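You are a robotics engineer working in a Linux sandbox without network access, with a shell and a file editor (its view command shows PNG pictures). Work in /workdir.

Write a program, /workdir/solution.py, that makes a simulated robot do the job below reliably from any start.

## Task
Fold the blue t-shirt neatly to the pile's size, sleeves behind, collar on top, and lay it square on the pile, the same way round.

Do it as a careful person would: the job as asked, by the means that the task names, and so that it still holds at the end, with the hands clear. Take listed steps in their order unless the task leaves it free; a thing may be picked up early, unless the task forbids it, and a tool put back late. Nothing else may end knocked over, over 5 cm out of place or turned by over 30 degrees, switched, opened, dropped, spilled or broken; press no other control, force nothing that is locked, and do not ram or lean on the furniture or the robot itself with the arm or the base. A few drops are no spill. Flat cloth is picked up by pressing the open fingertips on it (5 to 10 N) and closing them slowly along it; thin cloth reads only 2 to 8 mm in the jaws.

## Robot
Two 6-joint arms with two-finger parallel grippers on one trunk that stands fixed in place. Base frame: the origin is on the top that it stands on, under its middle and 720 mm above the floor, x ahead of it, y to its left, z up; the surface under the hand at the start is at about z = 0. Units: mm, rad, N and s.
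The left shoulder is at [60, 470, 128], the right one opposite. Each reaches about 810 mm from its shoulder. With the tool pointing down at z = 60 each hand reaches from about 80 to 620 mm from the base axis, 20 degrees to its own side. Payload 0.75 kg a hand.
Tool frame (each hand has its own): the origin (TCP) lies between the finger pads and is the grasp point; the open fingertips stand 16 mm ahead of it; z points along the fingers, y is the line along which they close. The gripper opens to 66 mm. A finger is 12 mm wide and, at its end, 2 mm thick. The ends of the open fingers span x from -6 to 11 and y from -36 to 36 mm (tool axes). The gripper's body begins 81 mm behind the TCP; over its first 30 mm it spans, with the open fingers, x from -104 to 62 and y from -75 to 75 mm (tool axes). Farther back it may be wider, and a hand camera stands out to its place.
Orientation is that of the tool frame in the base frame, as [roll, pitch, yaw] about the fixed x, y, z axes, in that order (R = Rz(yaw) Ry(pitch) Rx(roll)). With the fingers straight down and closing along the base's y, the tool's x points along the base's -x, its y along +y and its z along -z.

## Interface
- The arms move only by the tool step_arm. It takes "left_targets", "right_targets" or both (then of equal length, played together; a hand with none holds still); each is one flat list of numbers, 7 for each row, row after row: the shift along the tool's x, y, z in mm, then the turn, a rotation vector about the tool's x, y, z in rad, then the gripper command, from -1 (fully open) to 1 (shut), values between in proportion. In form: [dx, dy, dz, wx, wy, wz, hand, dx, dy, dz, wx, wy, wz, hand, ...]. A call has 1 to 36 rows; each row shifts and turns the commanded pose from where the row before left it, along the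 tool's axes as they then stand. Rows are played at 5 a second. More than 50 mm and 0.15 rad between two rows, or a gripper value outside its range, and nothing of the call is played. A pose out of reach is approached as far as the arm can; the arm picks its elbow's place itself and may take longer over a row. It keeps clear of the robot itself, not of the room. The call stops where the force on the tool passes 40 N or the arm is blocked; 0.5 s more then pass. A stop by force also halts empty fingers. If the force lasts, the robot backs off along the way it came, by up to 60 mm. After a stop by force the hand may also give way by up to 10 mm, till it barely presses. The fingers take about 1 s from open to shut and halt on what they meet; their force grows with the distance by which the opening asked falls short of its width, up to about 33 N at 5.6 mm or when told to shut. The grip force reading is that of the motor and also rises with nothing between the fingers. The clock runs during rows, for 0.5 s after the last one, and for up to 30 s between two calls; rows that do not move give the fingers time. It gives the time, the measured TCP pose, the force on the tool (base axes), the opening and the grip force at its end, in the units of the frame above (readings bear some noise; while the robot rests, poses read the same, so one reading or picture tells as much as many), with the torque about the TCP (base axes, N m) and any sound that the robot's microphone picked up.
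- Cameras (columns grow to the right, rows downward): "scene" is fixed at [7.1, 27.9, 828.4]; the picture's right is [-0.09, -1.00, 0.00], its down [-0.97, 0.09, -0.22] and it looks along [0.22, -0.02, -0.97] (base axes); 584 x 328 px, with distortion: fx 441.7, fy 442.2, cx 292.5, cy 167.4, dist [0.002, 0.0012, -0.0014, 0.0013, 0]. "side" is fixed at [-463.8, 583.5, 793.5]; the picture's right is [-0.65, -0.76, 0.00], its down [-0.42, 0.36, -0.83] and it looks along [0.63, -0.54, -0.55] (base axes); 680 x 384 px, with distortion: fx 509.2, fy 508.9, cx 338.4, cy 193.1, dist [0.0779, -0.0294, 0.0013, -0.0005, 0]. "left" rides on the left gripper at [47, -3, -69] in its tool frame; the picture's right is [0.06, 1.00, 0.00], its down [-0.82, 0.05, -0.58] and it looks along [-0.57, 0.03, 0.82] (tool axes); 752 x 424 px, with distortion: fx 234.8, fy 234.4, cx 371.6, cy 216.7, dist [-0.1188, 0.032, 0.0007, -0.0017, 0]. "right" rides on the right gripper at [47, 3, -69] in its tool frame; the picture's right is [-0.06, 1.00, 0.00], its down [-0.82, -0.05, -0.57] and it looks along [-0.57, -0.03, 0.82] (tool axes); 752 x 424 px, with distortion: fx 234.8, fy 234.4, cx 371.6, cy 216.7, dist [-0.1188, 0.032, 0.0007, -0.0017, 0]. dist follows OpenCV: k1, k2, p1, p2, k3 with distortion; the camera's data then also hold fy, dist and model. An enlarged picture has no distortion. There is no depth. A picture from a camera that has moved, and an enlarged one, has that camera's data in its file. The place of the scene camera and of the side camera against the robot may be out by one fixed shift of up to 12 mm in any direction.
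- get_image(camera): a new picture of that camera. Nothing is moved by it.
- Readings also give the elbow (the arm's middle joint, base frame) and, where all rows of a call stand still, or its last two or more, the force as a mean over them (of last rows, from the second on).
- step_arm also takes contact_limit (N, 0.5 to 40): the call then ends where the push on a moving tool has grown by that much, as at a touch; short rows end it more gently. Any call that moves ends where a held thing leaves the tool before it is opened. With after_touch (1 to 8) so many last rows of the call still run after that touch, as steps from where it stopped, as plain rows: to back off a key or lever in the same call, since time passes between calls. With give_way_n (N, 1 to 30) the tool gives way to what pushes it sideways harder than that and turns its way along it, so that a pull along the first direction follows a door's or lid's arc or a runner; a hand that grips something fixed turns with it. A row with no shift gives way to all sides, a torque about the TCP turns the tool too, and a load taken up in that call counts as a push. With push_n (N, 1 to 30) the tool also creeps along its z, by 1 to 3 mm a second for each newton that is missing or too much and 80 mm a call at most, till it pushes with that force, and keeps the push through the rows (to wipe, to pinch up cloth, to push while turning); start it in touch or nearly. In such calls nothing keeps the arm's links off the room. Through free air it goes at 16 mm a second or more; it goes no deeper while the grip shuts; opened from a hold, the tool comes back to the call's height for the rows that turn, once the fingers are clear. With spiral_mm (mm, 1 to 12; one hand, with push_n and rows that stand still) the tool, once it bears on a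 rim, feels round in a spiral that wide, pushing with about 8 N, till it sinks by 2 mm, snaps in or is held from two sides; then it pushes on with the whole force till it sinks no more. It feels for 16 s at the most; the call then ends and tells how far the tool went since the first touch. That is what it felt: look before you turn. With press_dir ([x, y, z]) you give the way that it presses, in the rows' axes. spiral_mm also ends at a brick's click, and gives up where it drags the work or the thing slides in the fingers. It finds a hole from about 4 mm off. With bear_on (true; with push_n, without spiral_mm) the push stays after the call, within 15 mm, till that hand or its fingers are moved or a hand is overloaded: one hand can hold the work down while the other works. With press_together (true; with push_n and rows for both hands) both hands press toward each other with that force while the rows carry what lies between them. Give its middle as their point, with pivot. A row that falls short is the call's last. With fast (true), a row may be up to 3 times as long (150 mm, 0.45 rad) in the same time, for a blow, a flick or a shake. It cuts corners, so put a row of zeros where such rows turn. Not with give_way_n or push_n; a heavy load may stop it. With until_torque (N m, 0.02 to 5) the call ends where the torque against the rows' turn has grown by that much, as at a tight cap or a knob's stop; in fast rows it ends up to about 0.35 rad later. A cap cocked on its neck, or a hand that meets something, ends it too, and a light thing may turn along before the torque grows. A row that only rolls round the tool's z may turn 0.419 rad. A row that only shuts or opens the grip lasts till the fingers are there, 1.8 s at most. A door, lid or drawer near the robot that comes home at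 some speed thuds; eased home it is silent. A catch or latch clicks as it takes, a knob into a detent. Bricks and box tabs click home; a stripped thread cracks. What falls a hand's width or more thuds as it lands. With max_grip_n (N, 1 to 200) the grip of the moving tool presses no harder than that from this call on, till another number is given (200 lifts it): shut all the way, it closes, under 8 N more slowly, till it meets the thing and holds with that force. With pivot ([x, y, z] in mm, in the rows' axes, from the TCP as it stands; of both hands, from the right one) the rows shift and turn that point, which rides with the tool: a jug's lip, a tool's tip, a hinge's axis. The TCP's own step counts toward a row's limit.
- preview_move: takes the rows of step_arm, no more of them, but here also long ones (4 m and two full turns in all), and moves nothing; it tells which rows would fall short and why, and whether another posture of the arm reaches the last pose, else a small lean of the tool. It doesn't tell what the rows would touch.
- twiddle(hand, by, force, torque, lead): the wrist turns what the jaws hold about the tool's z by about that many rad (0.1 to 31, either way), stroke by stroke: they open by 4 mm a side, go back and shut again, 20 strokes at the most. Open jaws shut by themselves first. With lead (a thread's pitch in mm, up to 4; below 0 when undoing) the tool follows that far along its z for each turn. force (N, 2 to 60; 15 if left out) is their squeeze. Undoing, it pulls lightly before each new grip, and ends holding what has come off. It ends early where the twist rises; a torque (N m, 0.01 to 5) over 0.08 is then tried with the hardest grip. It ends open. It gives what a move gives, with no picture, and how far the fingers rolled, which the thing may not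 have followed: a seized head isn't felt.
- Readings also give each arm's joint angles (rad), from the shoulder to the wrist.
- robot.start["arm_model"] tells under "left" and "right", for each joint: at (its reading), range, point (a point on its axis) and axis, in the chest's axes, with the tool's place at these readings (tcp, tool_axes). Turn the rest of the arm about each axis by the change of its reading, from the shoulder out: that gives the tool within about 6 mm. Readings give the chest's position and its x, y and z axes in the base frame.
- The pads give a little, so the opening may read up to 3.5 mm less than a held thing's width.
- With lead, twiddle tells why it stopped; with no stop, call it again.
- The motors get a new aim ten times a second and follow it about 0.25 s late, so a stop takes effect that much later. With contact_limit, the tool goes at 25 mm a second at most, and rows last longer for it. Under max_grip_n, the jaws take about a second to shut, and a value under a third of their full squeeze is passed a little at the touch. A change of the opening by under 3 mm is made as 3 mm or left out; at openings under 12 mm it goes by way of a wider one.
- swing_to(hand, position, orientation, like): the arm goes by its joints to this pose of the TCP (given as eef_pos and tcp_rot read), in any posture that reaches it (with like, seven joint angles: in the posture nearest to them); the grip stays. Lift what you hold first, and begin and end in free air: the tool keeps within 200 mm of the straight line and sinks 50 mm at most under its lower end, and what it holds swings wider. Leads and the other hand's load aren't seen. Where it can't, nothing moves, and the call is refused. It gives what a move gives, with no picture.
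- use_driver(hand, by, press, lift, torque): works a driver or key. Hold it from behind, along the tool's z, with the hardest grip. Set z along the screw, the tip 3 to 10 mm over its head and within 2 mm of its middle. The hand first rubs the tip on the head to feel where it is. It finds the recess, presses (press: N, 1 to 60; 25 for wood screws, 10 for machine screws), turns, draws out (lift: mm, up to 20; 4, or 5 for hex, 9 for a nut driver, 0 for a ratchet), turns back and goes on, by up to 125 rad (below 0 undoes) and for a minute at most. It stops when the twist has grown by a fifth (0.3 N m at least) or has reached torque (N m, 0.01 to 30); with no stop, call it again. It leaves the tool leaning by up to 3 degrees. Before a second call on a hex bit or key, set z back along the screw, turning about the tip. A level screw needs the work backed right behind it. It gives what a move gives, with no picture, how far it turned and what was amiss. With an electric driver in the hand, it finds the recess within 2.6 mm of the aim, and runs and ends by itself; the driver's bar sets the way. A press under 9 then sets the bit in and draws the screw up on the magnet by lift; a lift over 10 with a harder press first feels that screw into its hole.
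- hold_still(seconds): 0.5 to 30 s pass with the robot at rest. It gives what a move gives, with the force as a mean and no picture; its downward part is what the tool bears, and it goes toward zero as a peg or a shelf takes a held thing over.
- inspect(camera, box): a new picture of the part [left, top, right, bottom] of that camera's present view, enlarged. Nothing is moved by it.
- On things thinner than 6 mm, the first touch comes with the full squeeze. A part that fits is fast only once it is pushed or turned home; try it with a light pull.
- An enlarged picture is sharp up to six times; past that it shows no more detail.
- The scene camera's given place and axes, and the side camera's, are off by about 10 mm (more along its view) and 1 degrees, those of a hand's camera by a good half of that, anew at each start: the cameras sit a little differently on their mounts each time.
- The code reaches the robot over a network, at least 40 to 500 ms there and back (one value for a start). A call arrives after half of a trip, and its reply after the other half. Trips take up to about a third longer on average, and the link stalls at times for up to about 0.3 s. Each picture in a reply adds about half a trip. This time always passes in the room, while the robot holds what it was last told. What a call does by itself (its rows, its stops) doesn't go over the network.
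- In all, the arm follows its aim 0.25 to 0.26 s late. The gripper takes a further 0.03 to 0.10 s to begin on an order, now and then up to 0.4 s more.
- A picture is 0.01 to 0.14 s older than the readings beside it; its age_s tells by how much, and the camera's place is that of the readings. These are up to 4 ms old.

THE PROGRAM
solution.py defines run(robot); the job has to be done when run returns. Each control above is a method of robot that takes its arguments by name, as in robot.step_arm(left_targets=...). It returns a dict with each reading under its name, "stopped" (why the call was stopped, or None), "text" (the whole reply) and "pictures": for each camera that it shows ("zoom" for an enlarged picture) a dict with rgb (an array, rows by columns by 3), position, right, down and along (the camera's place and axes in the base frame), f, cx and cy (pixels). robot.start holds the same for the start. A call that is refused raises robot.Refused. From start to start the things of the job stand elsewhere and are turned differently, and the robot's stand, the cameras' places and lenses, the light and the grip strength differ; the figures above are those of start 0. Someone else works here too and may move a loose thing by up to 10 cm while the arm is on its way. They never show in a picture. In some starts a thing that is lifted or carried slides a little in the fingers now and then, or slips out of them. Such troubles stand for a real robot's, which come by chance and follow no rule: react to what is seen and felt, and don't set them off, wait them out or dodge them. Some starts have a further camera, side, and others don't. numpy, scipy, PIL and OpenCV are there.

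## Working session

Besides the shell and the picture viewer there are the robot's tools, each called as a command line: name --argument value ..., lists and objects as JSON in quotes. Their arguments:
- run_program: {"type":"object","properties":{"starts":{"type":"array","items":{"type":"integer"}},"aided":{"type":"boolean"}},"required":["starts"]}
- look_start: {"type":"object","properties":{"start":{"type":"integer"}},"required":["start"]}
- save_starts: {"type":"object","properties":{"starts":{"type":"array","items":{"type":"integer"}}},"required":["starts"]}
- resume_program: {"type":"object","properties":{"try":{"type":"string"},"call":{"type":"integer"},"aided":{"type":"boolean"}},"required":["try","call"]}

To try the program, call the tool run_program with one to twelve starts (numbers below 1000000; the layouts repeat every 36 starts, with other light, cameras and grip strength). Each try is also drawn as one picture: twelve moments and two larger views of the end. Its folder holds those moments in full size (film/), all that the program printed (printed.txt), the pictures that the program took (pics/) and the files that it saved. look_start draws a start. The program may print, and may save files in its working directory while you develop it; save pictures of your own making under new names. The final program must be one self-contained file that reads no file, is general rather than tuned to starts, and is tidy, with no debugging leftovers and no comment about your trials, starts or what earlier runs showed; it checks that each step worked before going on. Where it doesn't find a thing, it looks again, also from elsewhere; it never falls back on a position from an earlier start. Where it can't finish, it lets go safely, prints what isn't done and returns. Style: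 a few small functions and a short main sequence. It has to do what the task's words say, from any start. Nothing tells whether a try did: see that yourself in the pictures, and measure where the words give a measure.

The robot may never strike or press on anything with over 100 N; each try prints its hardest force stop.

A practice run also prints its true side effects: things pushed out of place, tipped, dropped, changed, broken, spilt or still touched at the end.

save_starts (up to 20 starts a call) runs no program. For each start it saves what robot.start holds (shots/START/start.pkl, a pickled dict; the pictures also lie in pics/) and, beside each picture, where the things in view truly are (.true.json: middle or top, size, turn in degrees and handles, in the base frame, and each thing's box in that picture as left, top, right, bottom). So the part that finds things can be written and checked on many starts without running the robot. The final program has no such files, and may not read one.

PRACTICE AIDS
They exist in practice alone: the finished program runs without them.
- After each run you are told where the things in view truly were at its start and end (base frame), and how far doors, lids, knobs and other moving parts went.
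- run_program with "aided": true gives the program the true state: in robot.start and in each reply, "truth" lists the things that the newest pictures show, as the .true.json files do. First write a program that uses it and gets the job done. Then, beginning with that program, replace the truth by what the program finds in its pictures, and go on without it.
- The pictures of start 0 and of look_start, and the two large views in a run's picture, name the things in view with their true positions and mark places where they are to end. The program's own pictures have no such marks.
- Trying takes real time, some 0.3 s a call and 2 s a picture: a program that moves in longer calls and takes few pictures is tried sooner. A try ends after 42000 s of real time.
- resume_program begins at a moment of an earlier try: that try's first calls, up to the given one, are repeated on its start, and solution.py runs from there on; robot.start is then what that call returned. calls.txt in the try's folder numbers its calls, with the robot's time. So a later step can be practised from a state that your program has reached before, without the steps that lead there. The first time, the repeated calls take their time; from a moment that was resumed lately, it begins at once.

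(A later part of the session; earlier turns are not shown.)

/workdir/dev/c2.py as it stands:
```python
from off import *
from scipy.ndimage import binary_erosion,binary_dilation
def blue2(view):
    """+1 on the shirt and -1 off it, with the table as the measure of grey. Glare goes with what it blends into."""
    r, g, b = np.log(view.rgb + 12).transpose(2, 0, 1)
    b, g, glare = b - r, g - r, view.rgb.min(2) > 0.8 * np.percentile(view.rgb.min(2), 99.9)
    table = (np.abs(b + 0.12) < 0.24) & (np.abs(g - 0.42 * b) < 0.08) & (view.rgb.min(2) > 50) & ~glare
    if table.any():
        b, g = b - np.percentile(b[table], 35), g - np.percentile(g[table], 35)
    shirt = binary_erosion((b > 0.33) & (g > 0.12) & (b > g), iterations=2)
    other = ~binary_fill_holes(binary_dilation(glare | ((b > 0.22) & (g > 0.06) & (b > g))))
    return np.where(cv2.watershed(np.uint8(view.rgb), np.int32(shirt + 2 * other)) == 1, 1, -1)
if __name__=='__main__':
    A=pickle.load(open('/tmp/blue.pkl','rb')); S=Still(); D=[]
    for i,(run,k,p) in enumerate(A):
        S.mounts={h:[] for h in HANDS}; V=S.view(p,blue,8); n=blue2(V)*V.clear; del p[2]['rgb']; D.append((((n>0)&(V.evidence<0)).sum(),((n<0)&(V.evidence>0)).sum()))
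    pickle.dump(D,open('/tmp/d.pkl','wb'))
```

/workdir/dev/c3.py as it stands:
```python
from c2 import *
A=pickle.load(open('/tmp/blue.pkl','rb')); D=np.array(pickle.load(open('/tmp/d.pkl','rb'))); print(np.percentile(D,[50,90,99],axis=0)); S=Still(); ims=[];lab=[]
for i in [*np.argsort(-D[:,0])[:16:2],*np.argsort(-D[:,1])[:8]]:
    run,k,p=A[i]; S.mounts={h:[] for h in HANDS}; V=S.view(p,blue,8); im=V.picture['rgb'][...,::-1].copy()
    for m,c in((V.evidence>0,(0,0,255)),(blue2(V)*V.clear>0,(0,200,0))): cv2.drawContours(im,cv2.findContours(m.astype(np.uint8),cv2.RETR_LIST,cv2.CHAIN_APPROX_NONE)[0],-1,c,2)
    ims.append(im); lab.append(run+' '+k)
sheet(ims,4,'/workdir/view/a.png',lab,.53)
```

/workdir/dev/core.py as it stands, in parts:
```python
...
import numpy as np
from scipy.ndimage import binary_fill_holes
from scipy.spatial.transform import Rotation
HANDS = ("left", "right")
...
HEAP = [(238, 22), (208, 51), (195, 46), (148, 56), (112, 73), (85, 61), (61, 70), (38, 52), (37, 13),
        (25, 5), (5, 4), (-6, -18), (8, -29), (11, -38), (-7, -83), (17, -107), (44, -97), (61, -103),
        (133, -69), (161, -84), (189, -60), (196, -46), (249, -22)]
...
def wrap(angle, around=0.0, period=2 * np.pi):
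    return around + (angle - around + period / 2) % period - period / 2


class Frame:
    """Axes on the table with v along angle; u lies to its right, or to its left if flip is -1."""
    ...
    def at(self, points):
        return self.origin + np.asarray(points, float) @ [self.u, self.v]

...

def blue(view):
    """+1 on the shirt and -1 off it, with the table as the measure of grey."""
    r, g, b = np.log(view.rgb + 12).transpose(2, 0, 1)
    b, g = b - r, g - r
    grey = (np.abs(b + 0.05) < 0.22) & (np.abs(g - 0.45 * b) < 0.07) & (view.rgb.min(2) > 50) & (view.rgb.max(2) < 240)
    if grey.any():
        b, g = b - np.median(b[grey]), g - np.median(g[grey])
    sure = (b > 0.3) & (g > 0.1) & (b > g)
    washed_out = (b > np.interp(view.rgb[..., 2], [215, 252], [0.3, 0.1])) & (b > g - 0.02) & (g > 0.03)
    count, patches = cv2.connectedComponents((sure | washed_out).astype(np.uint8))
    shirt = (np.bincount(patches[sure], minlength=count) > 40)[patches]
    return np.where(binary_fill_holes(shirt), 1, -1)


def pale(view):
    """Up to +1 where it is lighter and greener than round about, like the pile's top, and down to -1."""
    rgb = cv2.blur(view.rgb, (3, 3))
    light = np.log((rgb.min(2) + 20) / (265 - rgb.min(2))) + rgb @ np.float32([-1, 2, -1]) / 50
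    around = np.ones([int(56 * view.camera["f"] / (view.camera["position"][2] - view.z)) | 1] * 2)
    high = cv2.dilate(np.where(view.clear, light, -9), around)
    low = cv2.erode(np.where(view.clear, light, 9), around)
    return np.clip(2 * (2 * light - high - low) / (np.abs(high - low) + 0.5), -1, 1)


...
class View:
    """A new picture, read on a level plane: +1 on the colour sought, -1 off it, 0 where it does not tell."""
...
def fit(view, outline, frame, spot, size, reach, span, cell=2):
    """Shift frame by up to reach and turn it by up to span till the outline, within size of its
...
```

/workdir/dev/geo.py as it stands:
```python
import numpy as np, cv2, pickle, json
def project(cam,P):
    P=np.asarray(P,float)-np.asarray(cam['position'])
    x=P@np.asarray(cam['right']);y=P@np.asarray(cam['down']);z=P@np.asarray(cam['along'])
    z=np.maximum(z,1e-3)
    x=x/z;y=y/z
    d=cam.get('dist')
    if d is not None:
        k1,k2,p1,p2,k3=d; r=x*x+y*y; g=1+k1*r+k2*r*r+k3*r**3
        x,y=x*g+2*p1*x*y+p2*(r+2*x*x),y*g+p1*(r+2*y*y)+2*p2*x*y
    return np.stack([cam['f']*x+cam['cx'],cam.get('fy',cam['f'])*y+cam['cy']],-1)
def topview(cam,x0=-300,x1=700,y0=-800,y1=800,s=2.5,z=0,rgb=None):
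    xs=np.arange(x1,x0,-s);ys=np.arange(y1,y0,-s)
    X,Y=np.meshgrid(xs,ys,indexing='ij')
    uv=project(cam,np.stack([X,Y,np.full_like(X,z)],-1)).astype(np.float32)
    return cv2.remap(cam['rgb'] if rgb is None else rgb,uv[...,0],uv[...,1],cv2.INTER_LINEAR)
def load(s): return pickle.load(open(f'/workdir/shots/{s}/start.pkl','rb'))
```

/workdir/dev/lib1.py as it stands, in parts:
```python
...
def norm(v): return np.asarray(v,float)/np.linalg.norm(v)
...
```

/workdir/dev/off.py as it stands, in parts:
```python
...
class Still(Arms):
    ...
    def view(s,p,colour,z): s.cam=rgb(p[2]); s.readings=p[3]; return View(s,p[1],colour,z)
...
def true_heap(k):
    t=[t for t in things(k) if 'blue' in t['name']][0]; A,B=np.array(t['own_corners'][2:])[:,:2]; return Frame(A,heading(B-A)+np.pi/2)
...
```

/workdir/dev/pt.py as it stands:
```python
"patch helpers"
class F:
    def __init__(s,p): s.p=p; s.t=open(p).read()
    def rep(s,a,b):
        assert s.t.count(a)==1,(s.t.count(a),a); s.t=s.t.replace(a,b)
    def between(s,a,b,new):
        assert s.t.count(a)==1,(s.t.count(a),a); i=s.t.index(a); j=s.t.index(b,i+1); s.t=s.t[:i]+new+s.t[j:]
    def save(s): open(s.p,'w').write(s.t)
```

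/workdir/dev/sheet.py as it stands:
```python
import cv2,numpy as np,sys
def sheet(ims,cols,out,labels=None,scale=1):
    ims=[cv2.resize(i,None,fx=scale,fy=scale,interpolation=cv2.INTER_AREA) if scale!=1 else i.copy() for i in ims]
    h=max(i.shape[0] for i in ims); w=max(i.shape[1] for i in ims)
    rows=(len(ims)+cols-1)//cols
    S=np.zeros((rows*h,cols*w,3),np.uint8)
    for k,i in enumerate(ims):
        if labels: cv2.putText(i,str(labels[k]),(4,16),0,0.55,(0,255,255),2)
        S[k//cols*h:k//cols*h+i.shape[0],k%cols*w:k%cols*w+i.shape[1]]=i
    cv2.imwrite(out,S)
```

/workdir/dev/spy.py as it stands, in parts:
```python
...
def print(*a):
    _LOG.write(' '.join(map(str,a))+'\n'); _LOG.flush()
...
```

View /workdir/view/a.png

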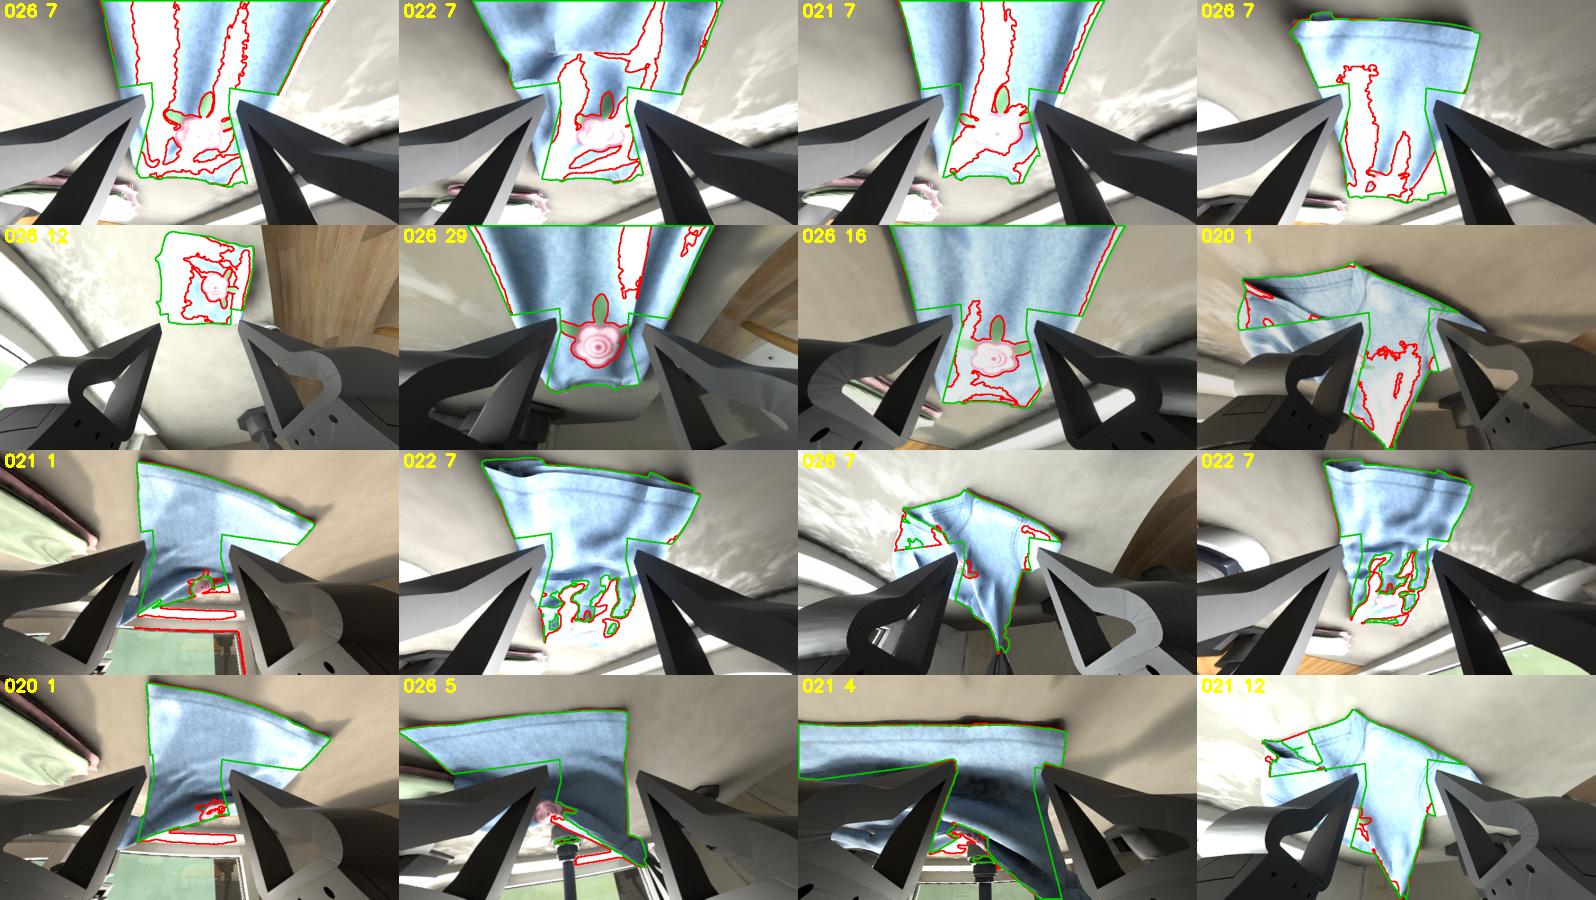

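```bash
cd /workdir/dev; python3 - <<'E'
from pt import F
t=open('c2.py').read(); body=t[t.index('def blue2'):t.index('if __name__')].replace('blue2','blue')
f=F('core.py'); old=f.t[f.t.index('def blue(view)'):f.t.index('def pale')]; open('oldblue.py','w').write(old.replace('def blue','def blue1'))
f.between('def blue(view)','def pale',body+'\n\n'); f.rep("from scipy.ndimage import binary_fill_holes","from scipy.ndimage import binary_dilation, binary_erosion, binary_fill_holes"); f.save()
E
cat > c4.py <<'E'
from off import *
exec(open('oldblue.py').read())
A=pickle.load(open('/tmp/blue.pkl','rb')); S=Still(); R=[]
for i,(run,k,p) in enumerate(A):
    S.mounts={h:[] for h in HANDS}; V=S.view(p,blue,8); o=np.uint8(blue1(V)>0); H=np.zeros_like(o)
    if o.any(): cv2.fillConvexPoly(H,cv2.convexHull(cv2.findNonZero(o)),1)
    n=V.evidence>0; leak=(n&(cv2.dilate(H,np.ones((7,7)))==0)).sum(); im=None
    if leak>150:
        im=V.picture['rgb'][...,::-1].copy()
        for m,c in((o*V.clear,(0,0,255)),(n,(0,200,0))): cv2.drawContours(im,cv2.findContours(m.astype(np.uint8),cv2.RETR_LIST,cv2.CHAIN_APPROX_NONE)[0],-1,c,2)
    R.append((leak,im,run+' '+k)); del p[2]['rgb']
R.sort(key=lambda r:-r[0]); print([r[0] for r in R[:30]]); R=[r for r in R[:16] if r[1] is not None]; sheet([r[1] for r in R],4,'/workdir/view/a.png',[r[2] for r in R],.53)
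E
cat > c5.py <<'E'
from off import *
S=Still(); out=[]
for k in list(range(38))+[72,108]:
    st=pickle.load(open(f'/workdir/shots/{k}/start.pkl','rb')); S.cam=st['pictures']['scene']; V=View(S,'scene',blue,12)
    h,s=fit(V,HEAP,Frame((100,0),np.pi/2),(120,-15),(190,150),300,np.pi,4); T=true_heap(k); out.append('%d:%.2f/%.0f/%.0f'%(k,s,np.linalg.norm(h.at((120,0))-T.at((120,0))),np.degrees(wrap(h.angle-T.angle))))
print(*out)
E
python3 c4.py & python3 c5.py; wait
```

```text
0:0.83/15/-2 1:0.86/8/0 2:0.85/12/-1 3:0.80/29/-1 4:0.79/33/-0 5:0.83/12/1 6:0.82/11/1 7:0.80/20/-0 8:0.83/20/1 9:0.81/14/1 10:0.87/20/-2 11:0.85/9/0 12:0.82/23/-0 13:0.81/28/0 14:0.85/7/1 15:0.88/8/2 16:0.79/20/0 17:0.82/10/1 18:0.71/23/1 19:0.82/27/0 20:0.84/20/-1 21:0.83/32/-1 22:0.81/18/0 23:0.85/6/-1 24:0.81/14/2 25:0.73/9/-1 26:0.82/8/0 27:0.84/5/0 28:0.85/14/-1 29:0.84/23/-2 30:0.79/5/-0 31:0.84/31/-1 32:0.83/10/1 33:0.85/16/-0 34:0.84/14/-0 35:0.83/29/0 36:0.80/10/1 37:0.78/18/3 72:0.79/6/1 108:0.86/38/1
[np.int64(7314), np.int64(6646), np.int64(5868), np.int64(5413), np.int64(4744), np.int64(3654), np.int64(3558), np.int64(3412), np.int64(3064), np.int64(2834), np.int64(2776), np.int64(2495), np.int64(2416), np.int64(2214), np.int64(2102), np.int64(2070), np.int64(1984), np.int64(1785), np.int64(1696), np.int64(1569), np.int64(1450), np.int64(1445), np.int64(1437), np.int64(1257), np.int64(1229), np.int64(1181), np.int64(1159), np.int64(1157), np.int64(1149), np.int64(1121)]
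```

View /workdir/view/a.png

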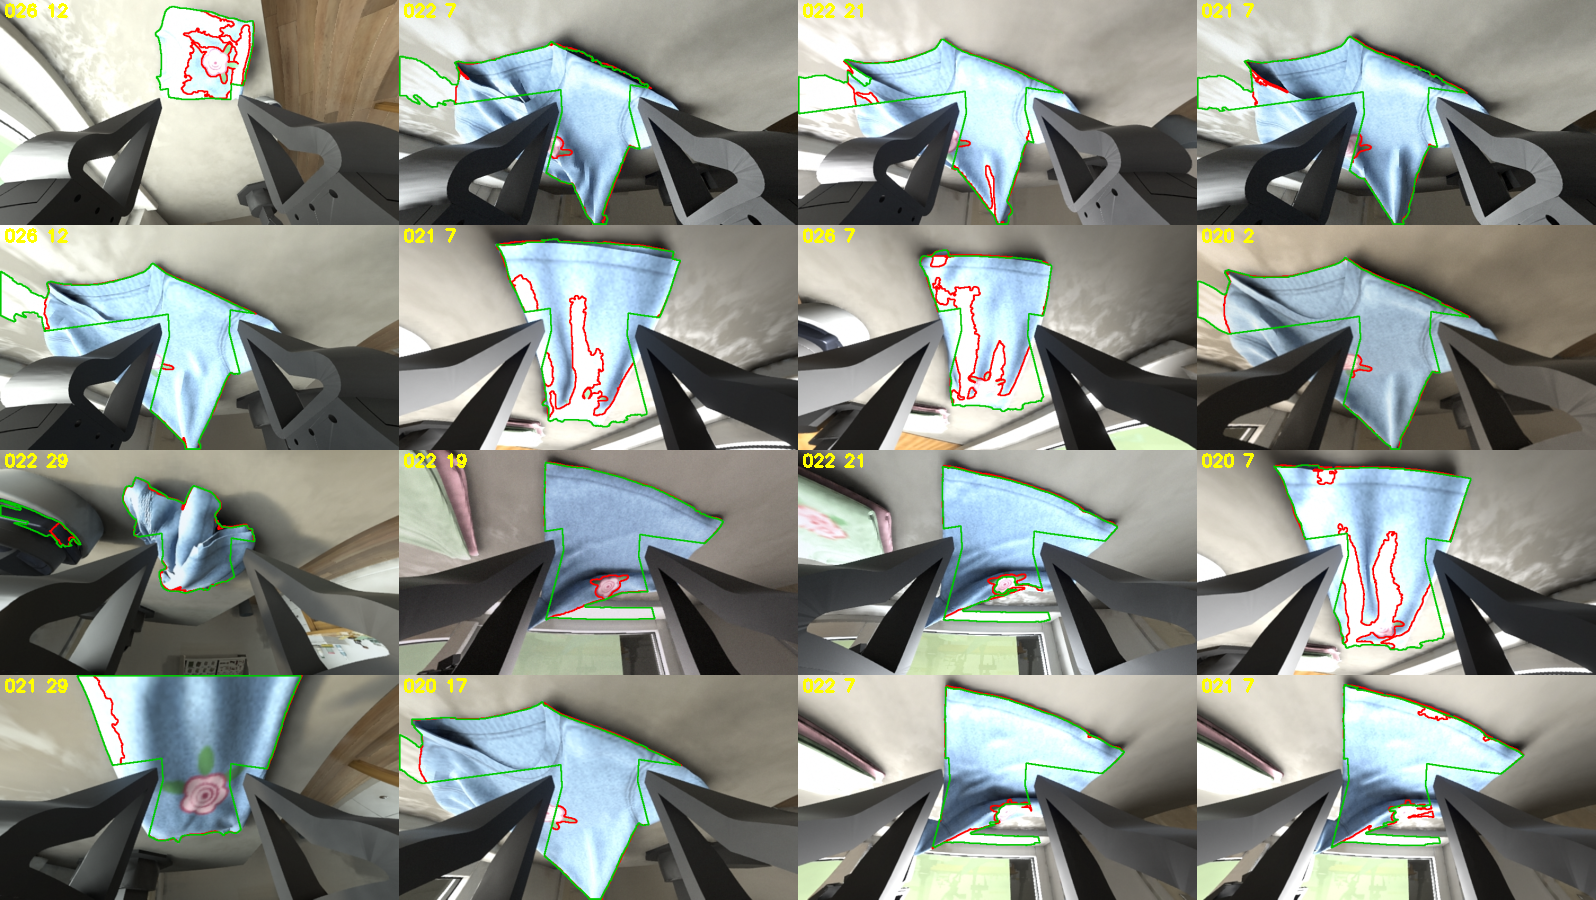

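```bash
cd /workdir/dev; sed -i 's/view.rgb.min(2) > 0.8 \* np.percentile(view.rgb.min(2), 99.9)/view.rgb[..., 2] > 0.92 * np.percentile(view.rgb[..., 2], 99.9)/' core.py c2.py; python3 c4.py && cp ../view/a.png ../view/b.png & python3 c2.py; wait; python3 c3.py
```

```text
[np.int64(7318), np.int64(3057), np.int64(2326), np.int64(1894), np.int64(1678), np.int64(1436), np.int64(1431), np.int64(1299), np.int64(1211), np.int64(1134), np.int64(1096), np.int64(1085), np.int64(1084), np.int64(1042), np.int64(1007), np.int64(999), np.int64(987), np.int64(971), np.int64(912), np.int64(908), np.int64(879), np.int64(849), np.int64(832), np.int64(760), np.int64(692), np.int64(691), np.int64(685), np.int64(670), np.int64(648), np.int64(639)]
[[0. 0.]
 [0. 0.]
 [0. 0.]]
```

View /workdir/view/a.png

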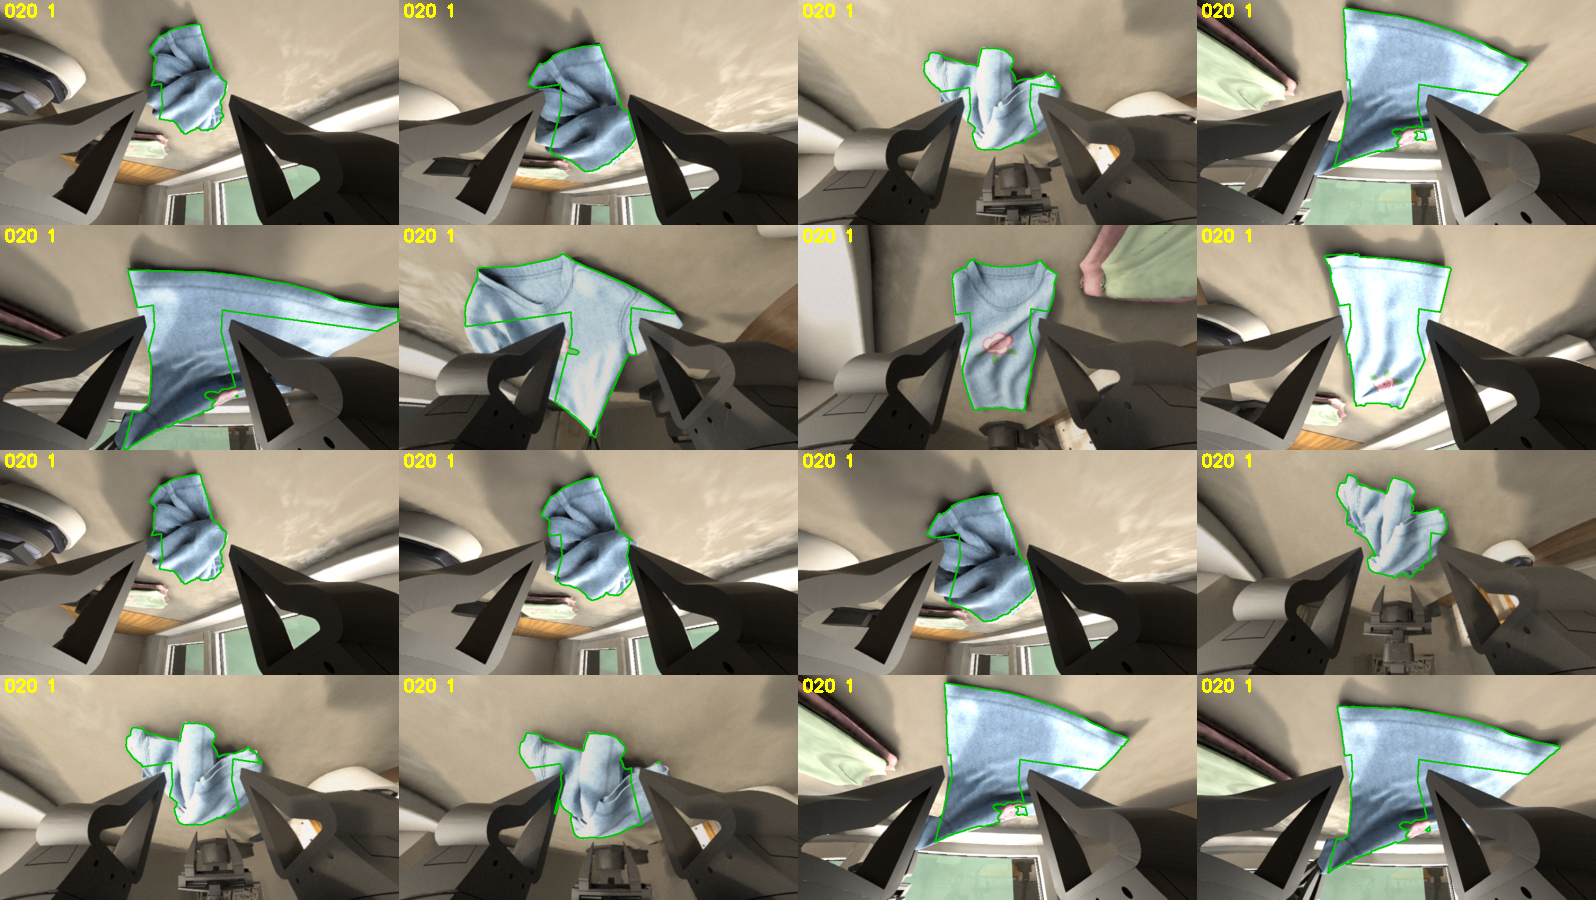

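```bash
cd /workdir/dev; sed -i "s/V=S.view(p,blue,8)/V=S.view(p,blue1,8)/; s/^from scipy.ndimage.*/exec(open('oldblue.py').read())/" c2.py c3.py; python3 c2.py; sed -i 's/\[\*np.argsort(-D\[:,0\])\[:16:2\],\*np.argsort(-D\[:,1\])\[:8\]\]/[*np.argsort(-D[:,0])[:16:4],*np.argsort(-D[:,1])[:12]]/' c3.py; python3 c3.py
```

```text
[[  406.5   363.5]
 [ 4245.7  1224.3]
 [15638.1  3507.9]]
```

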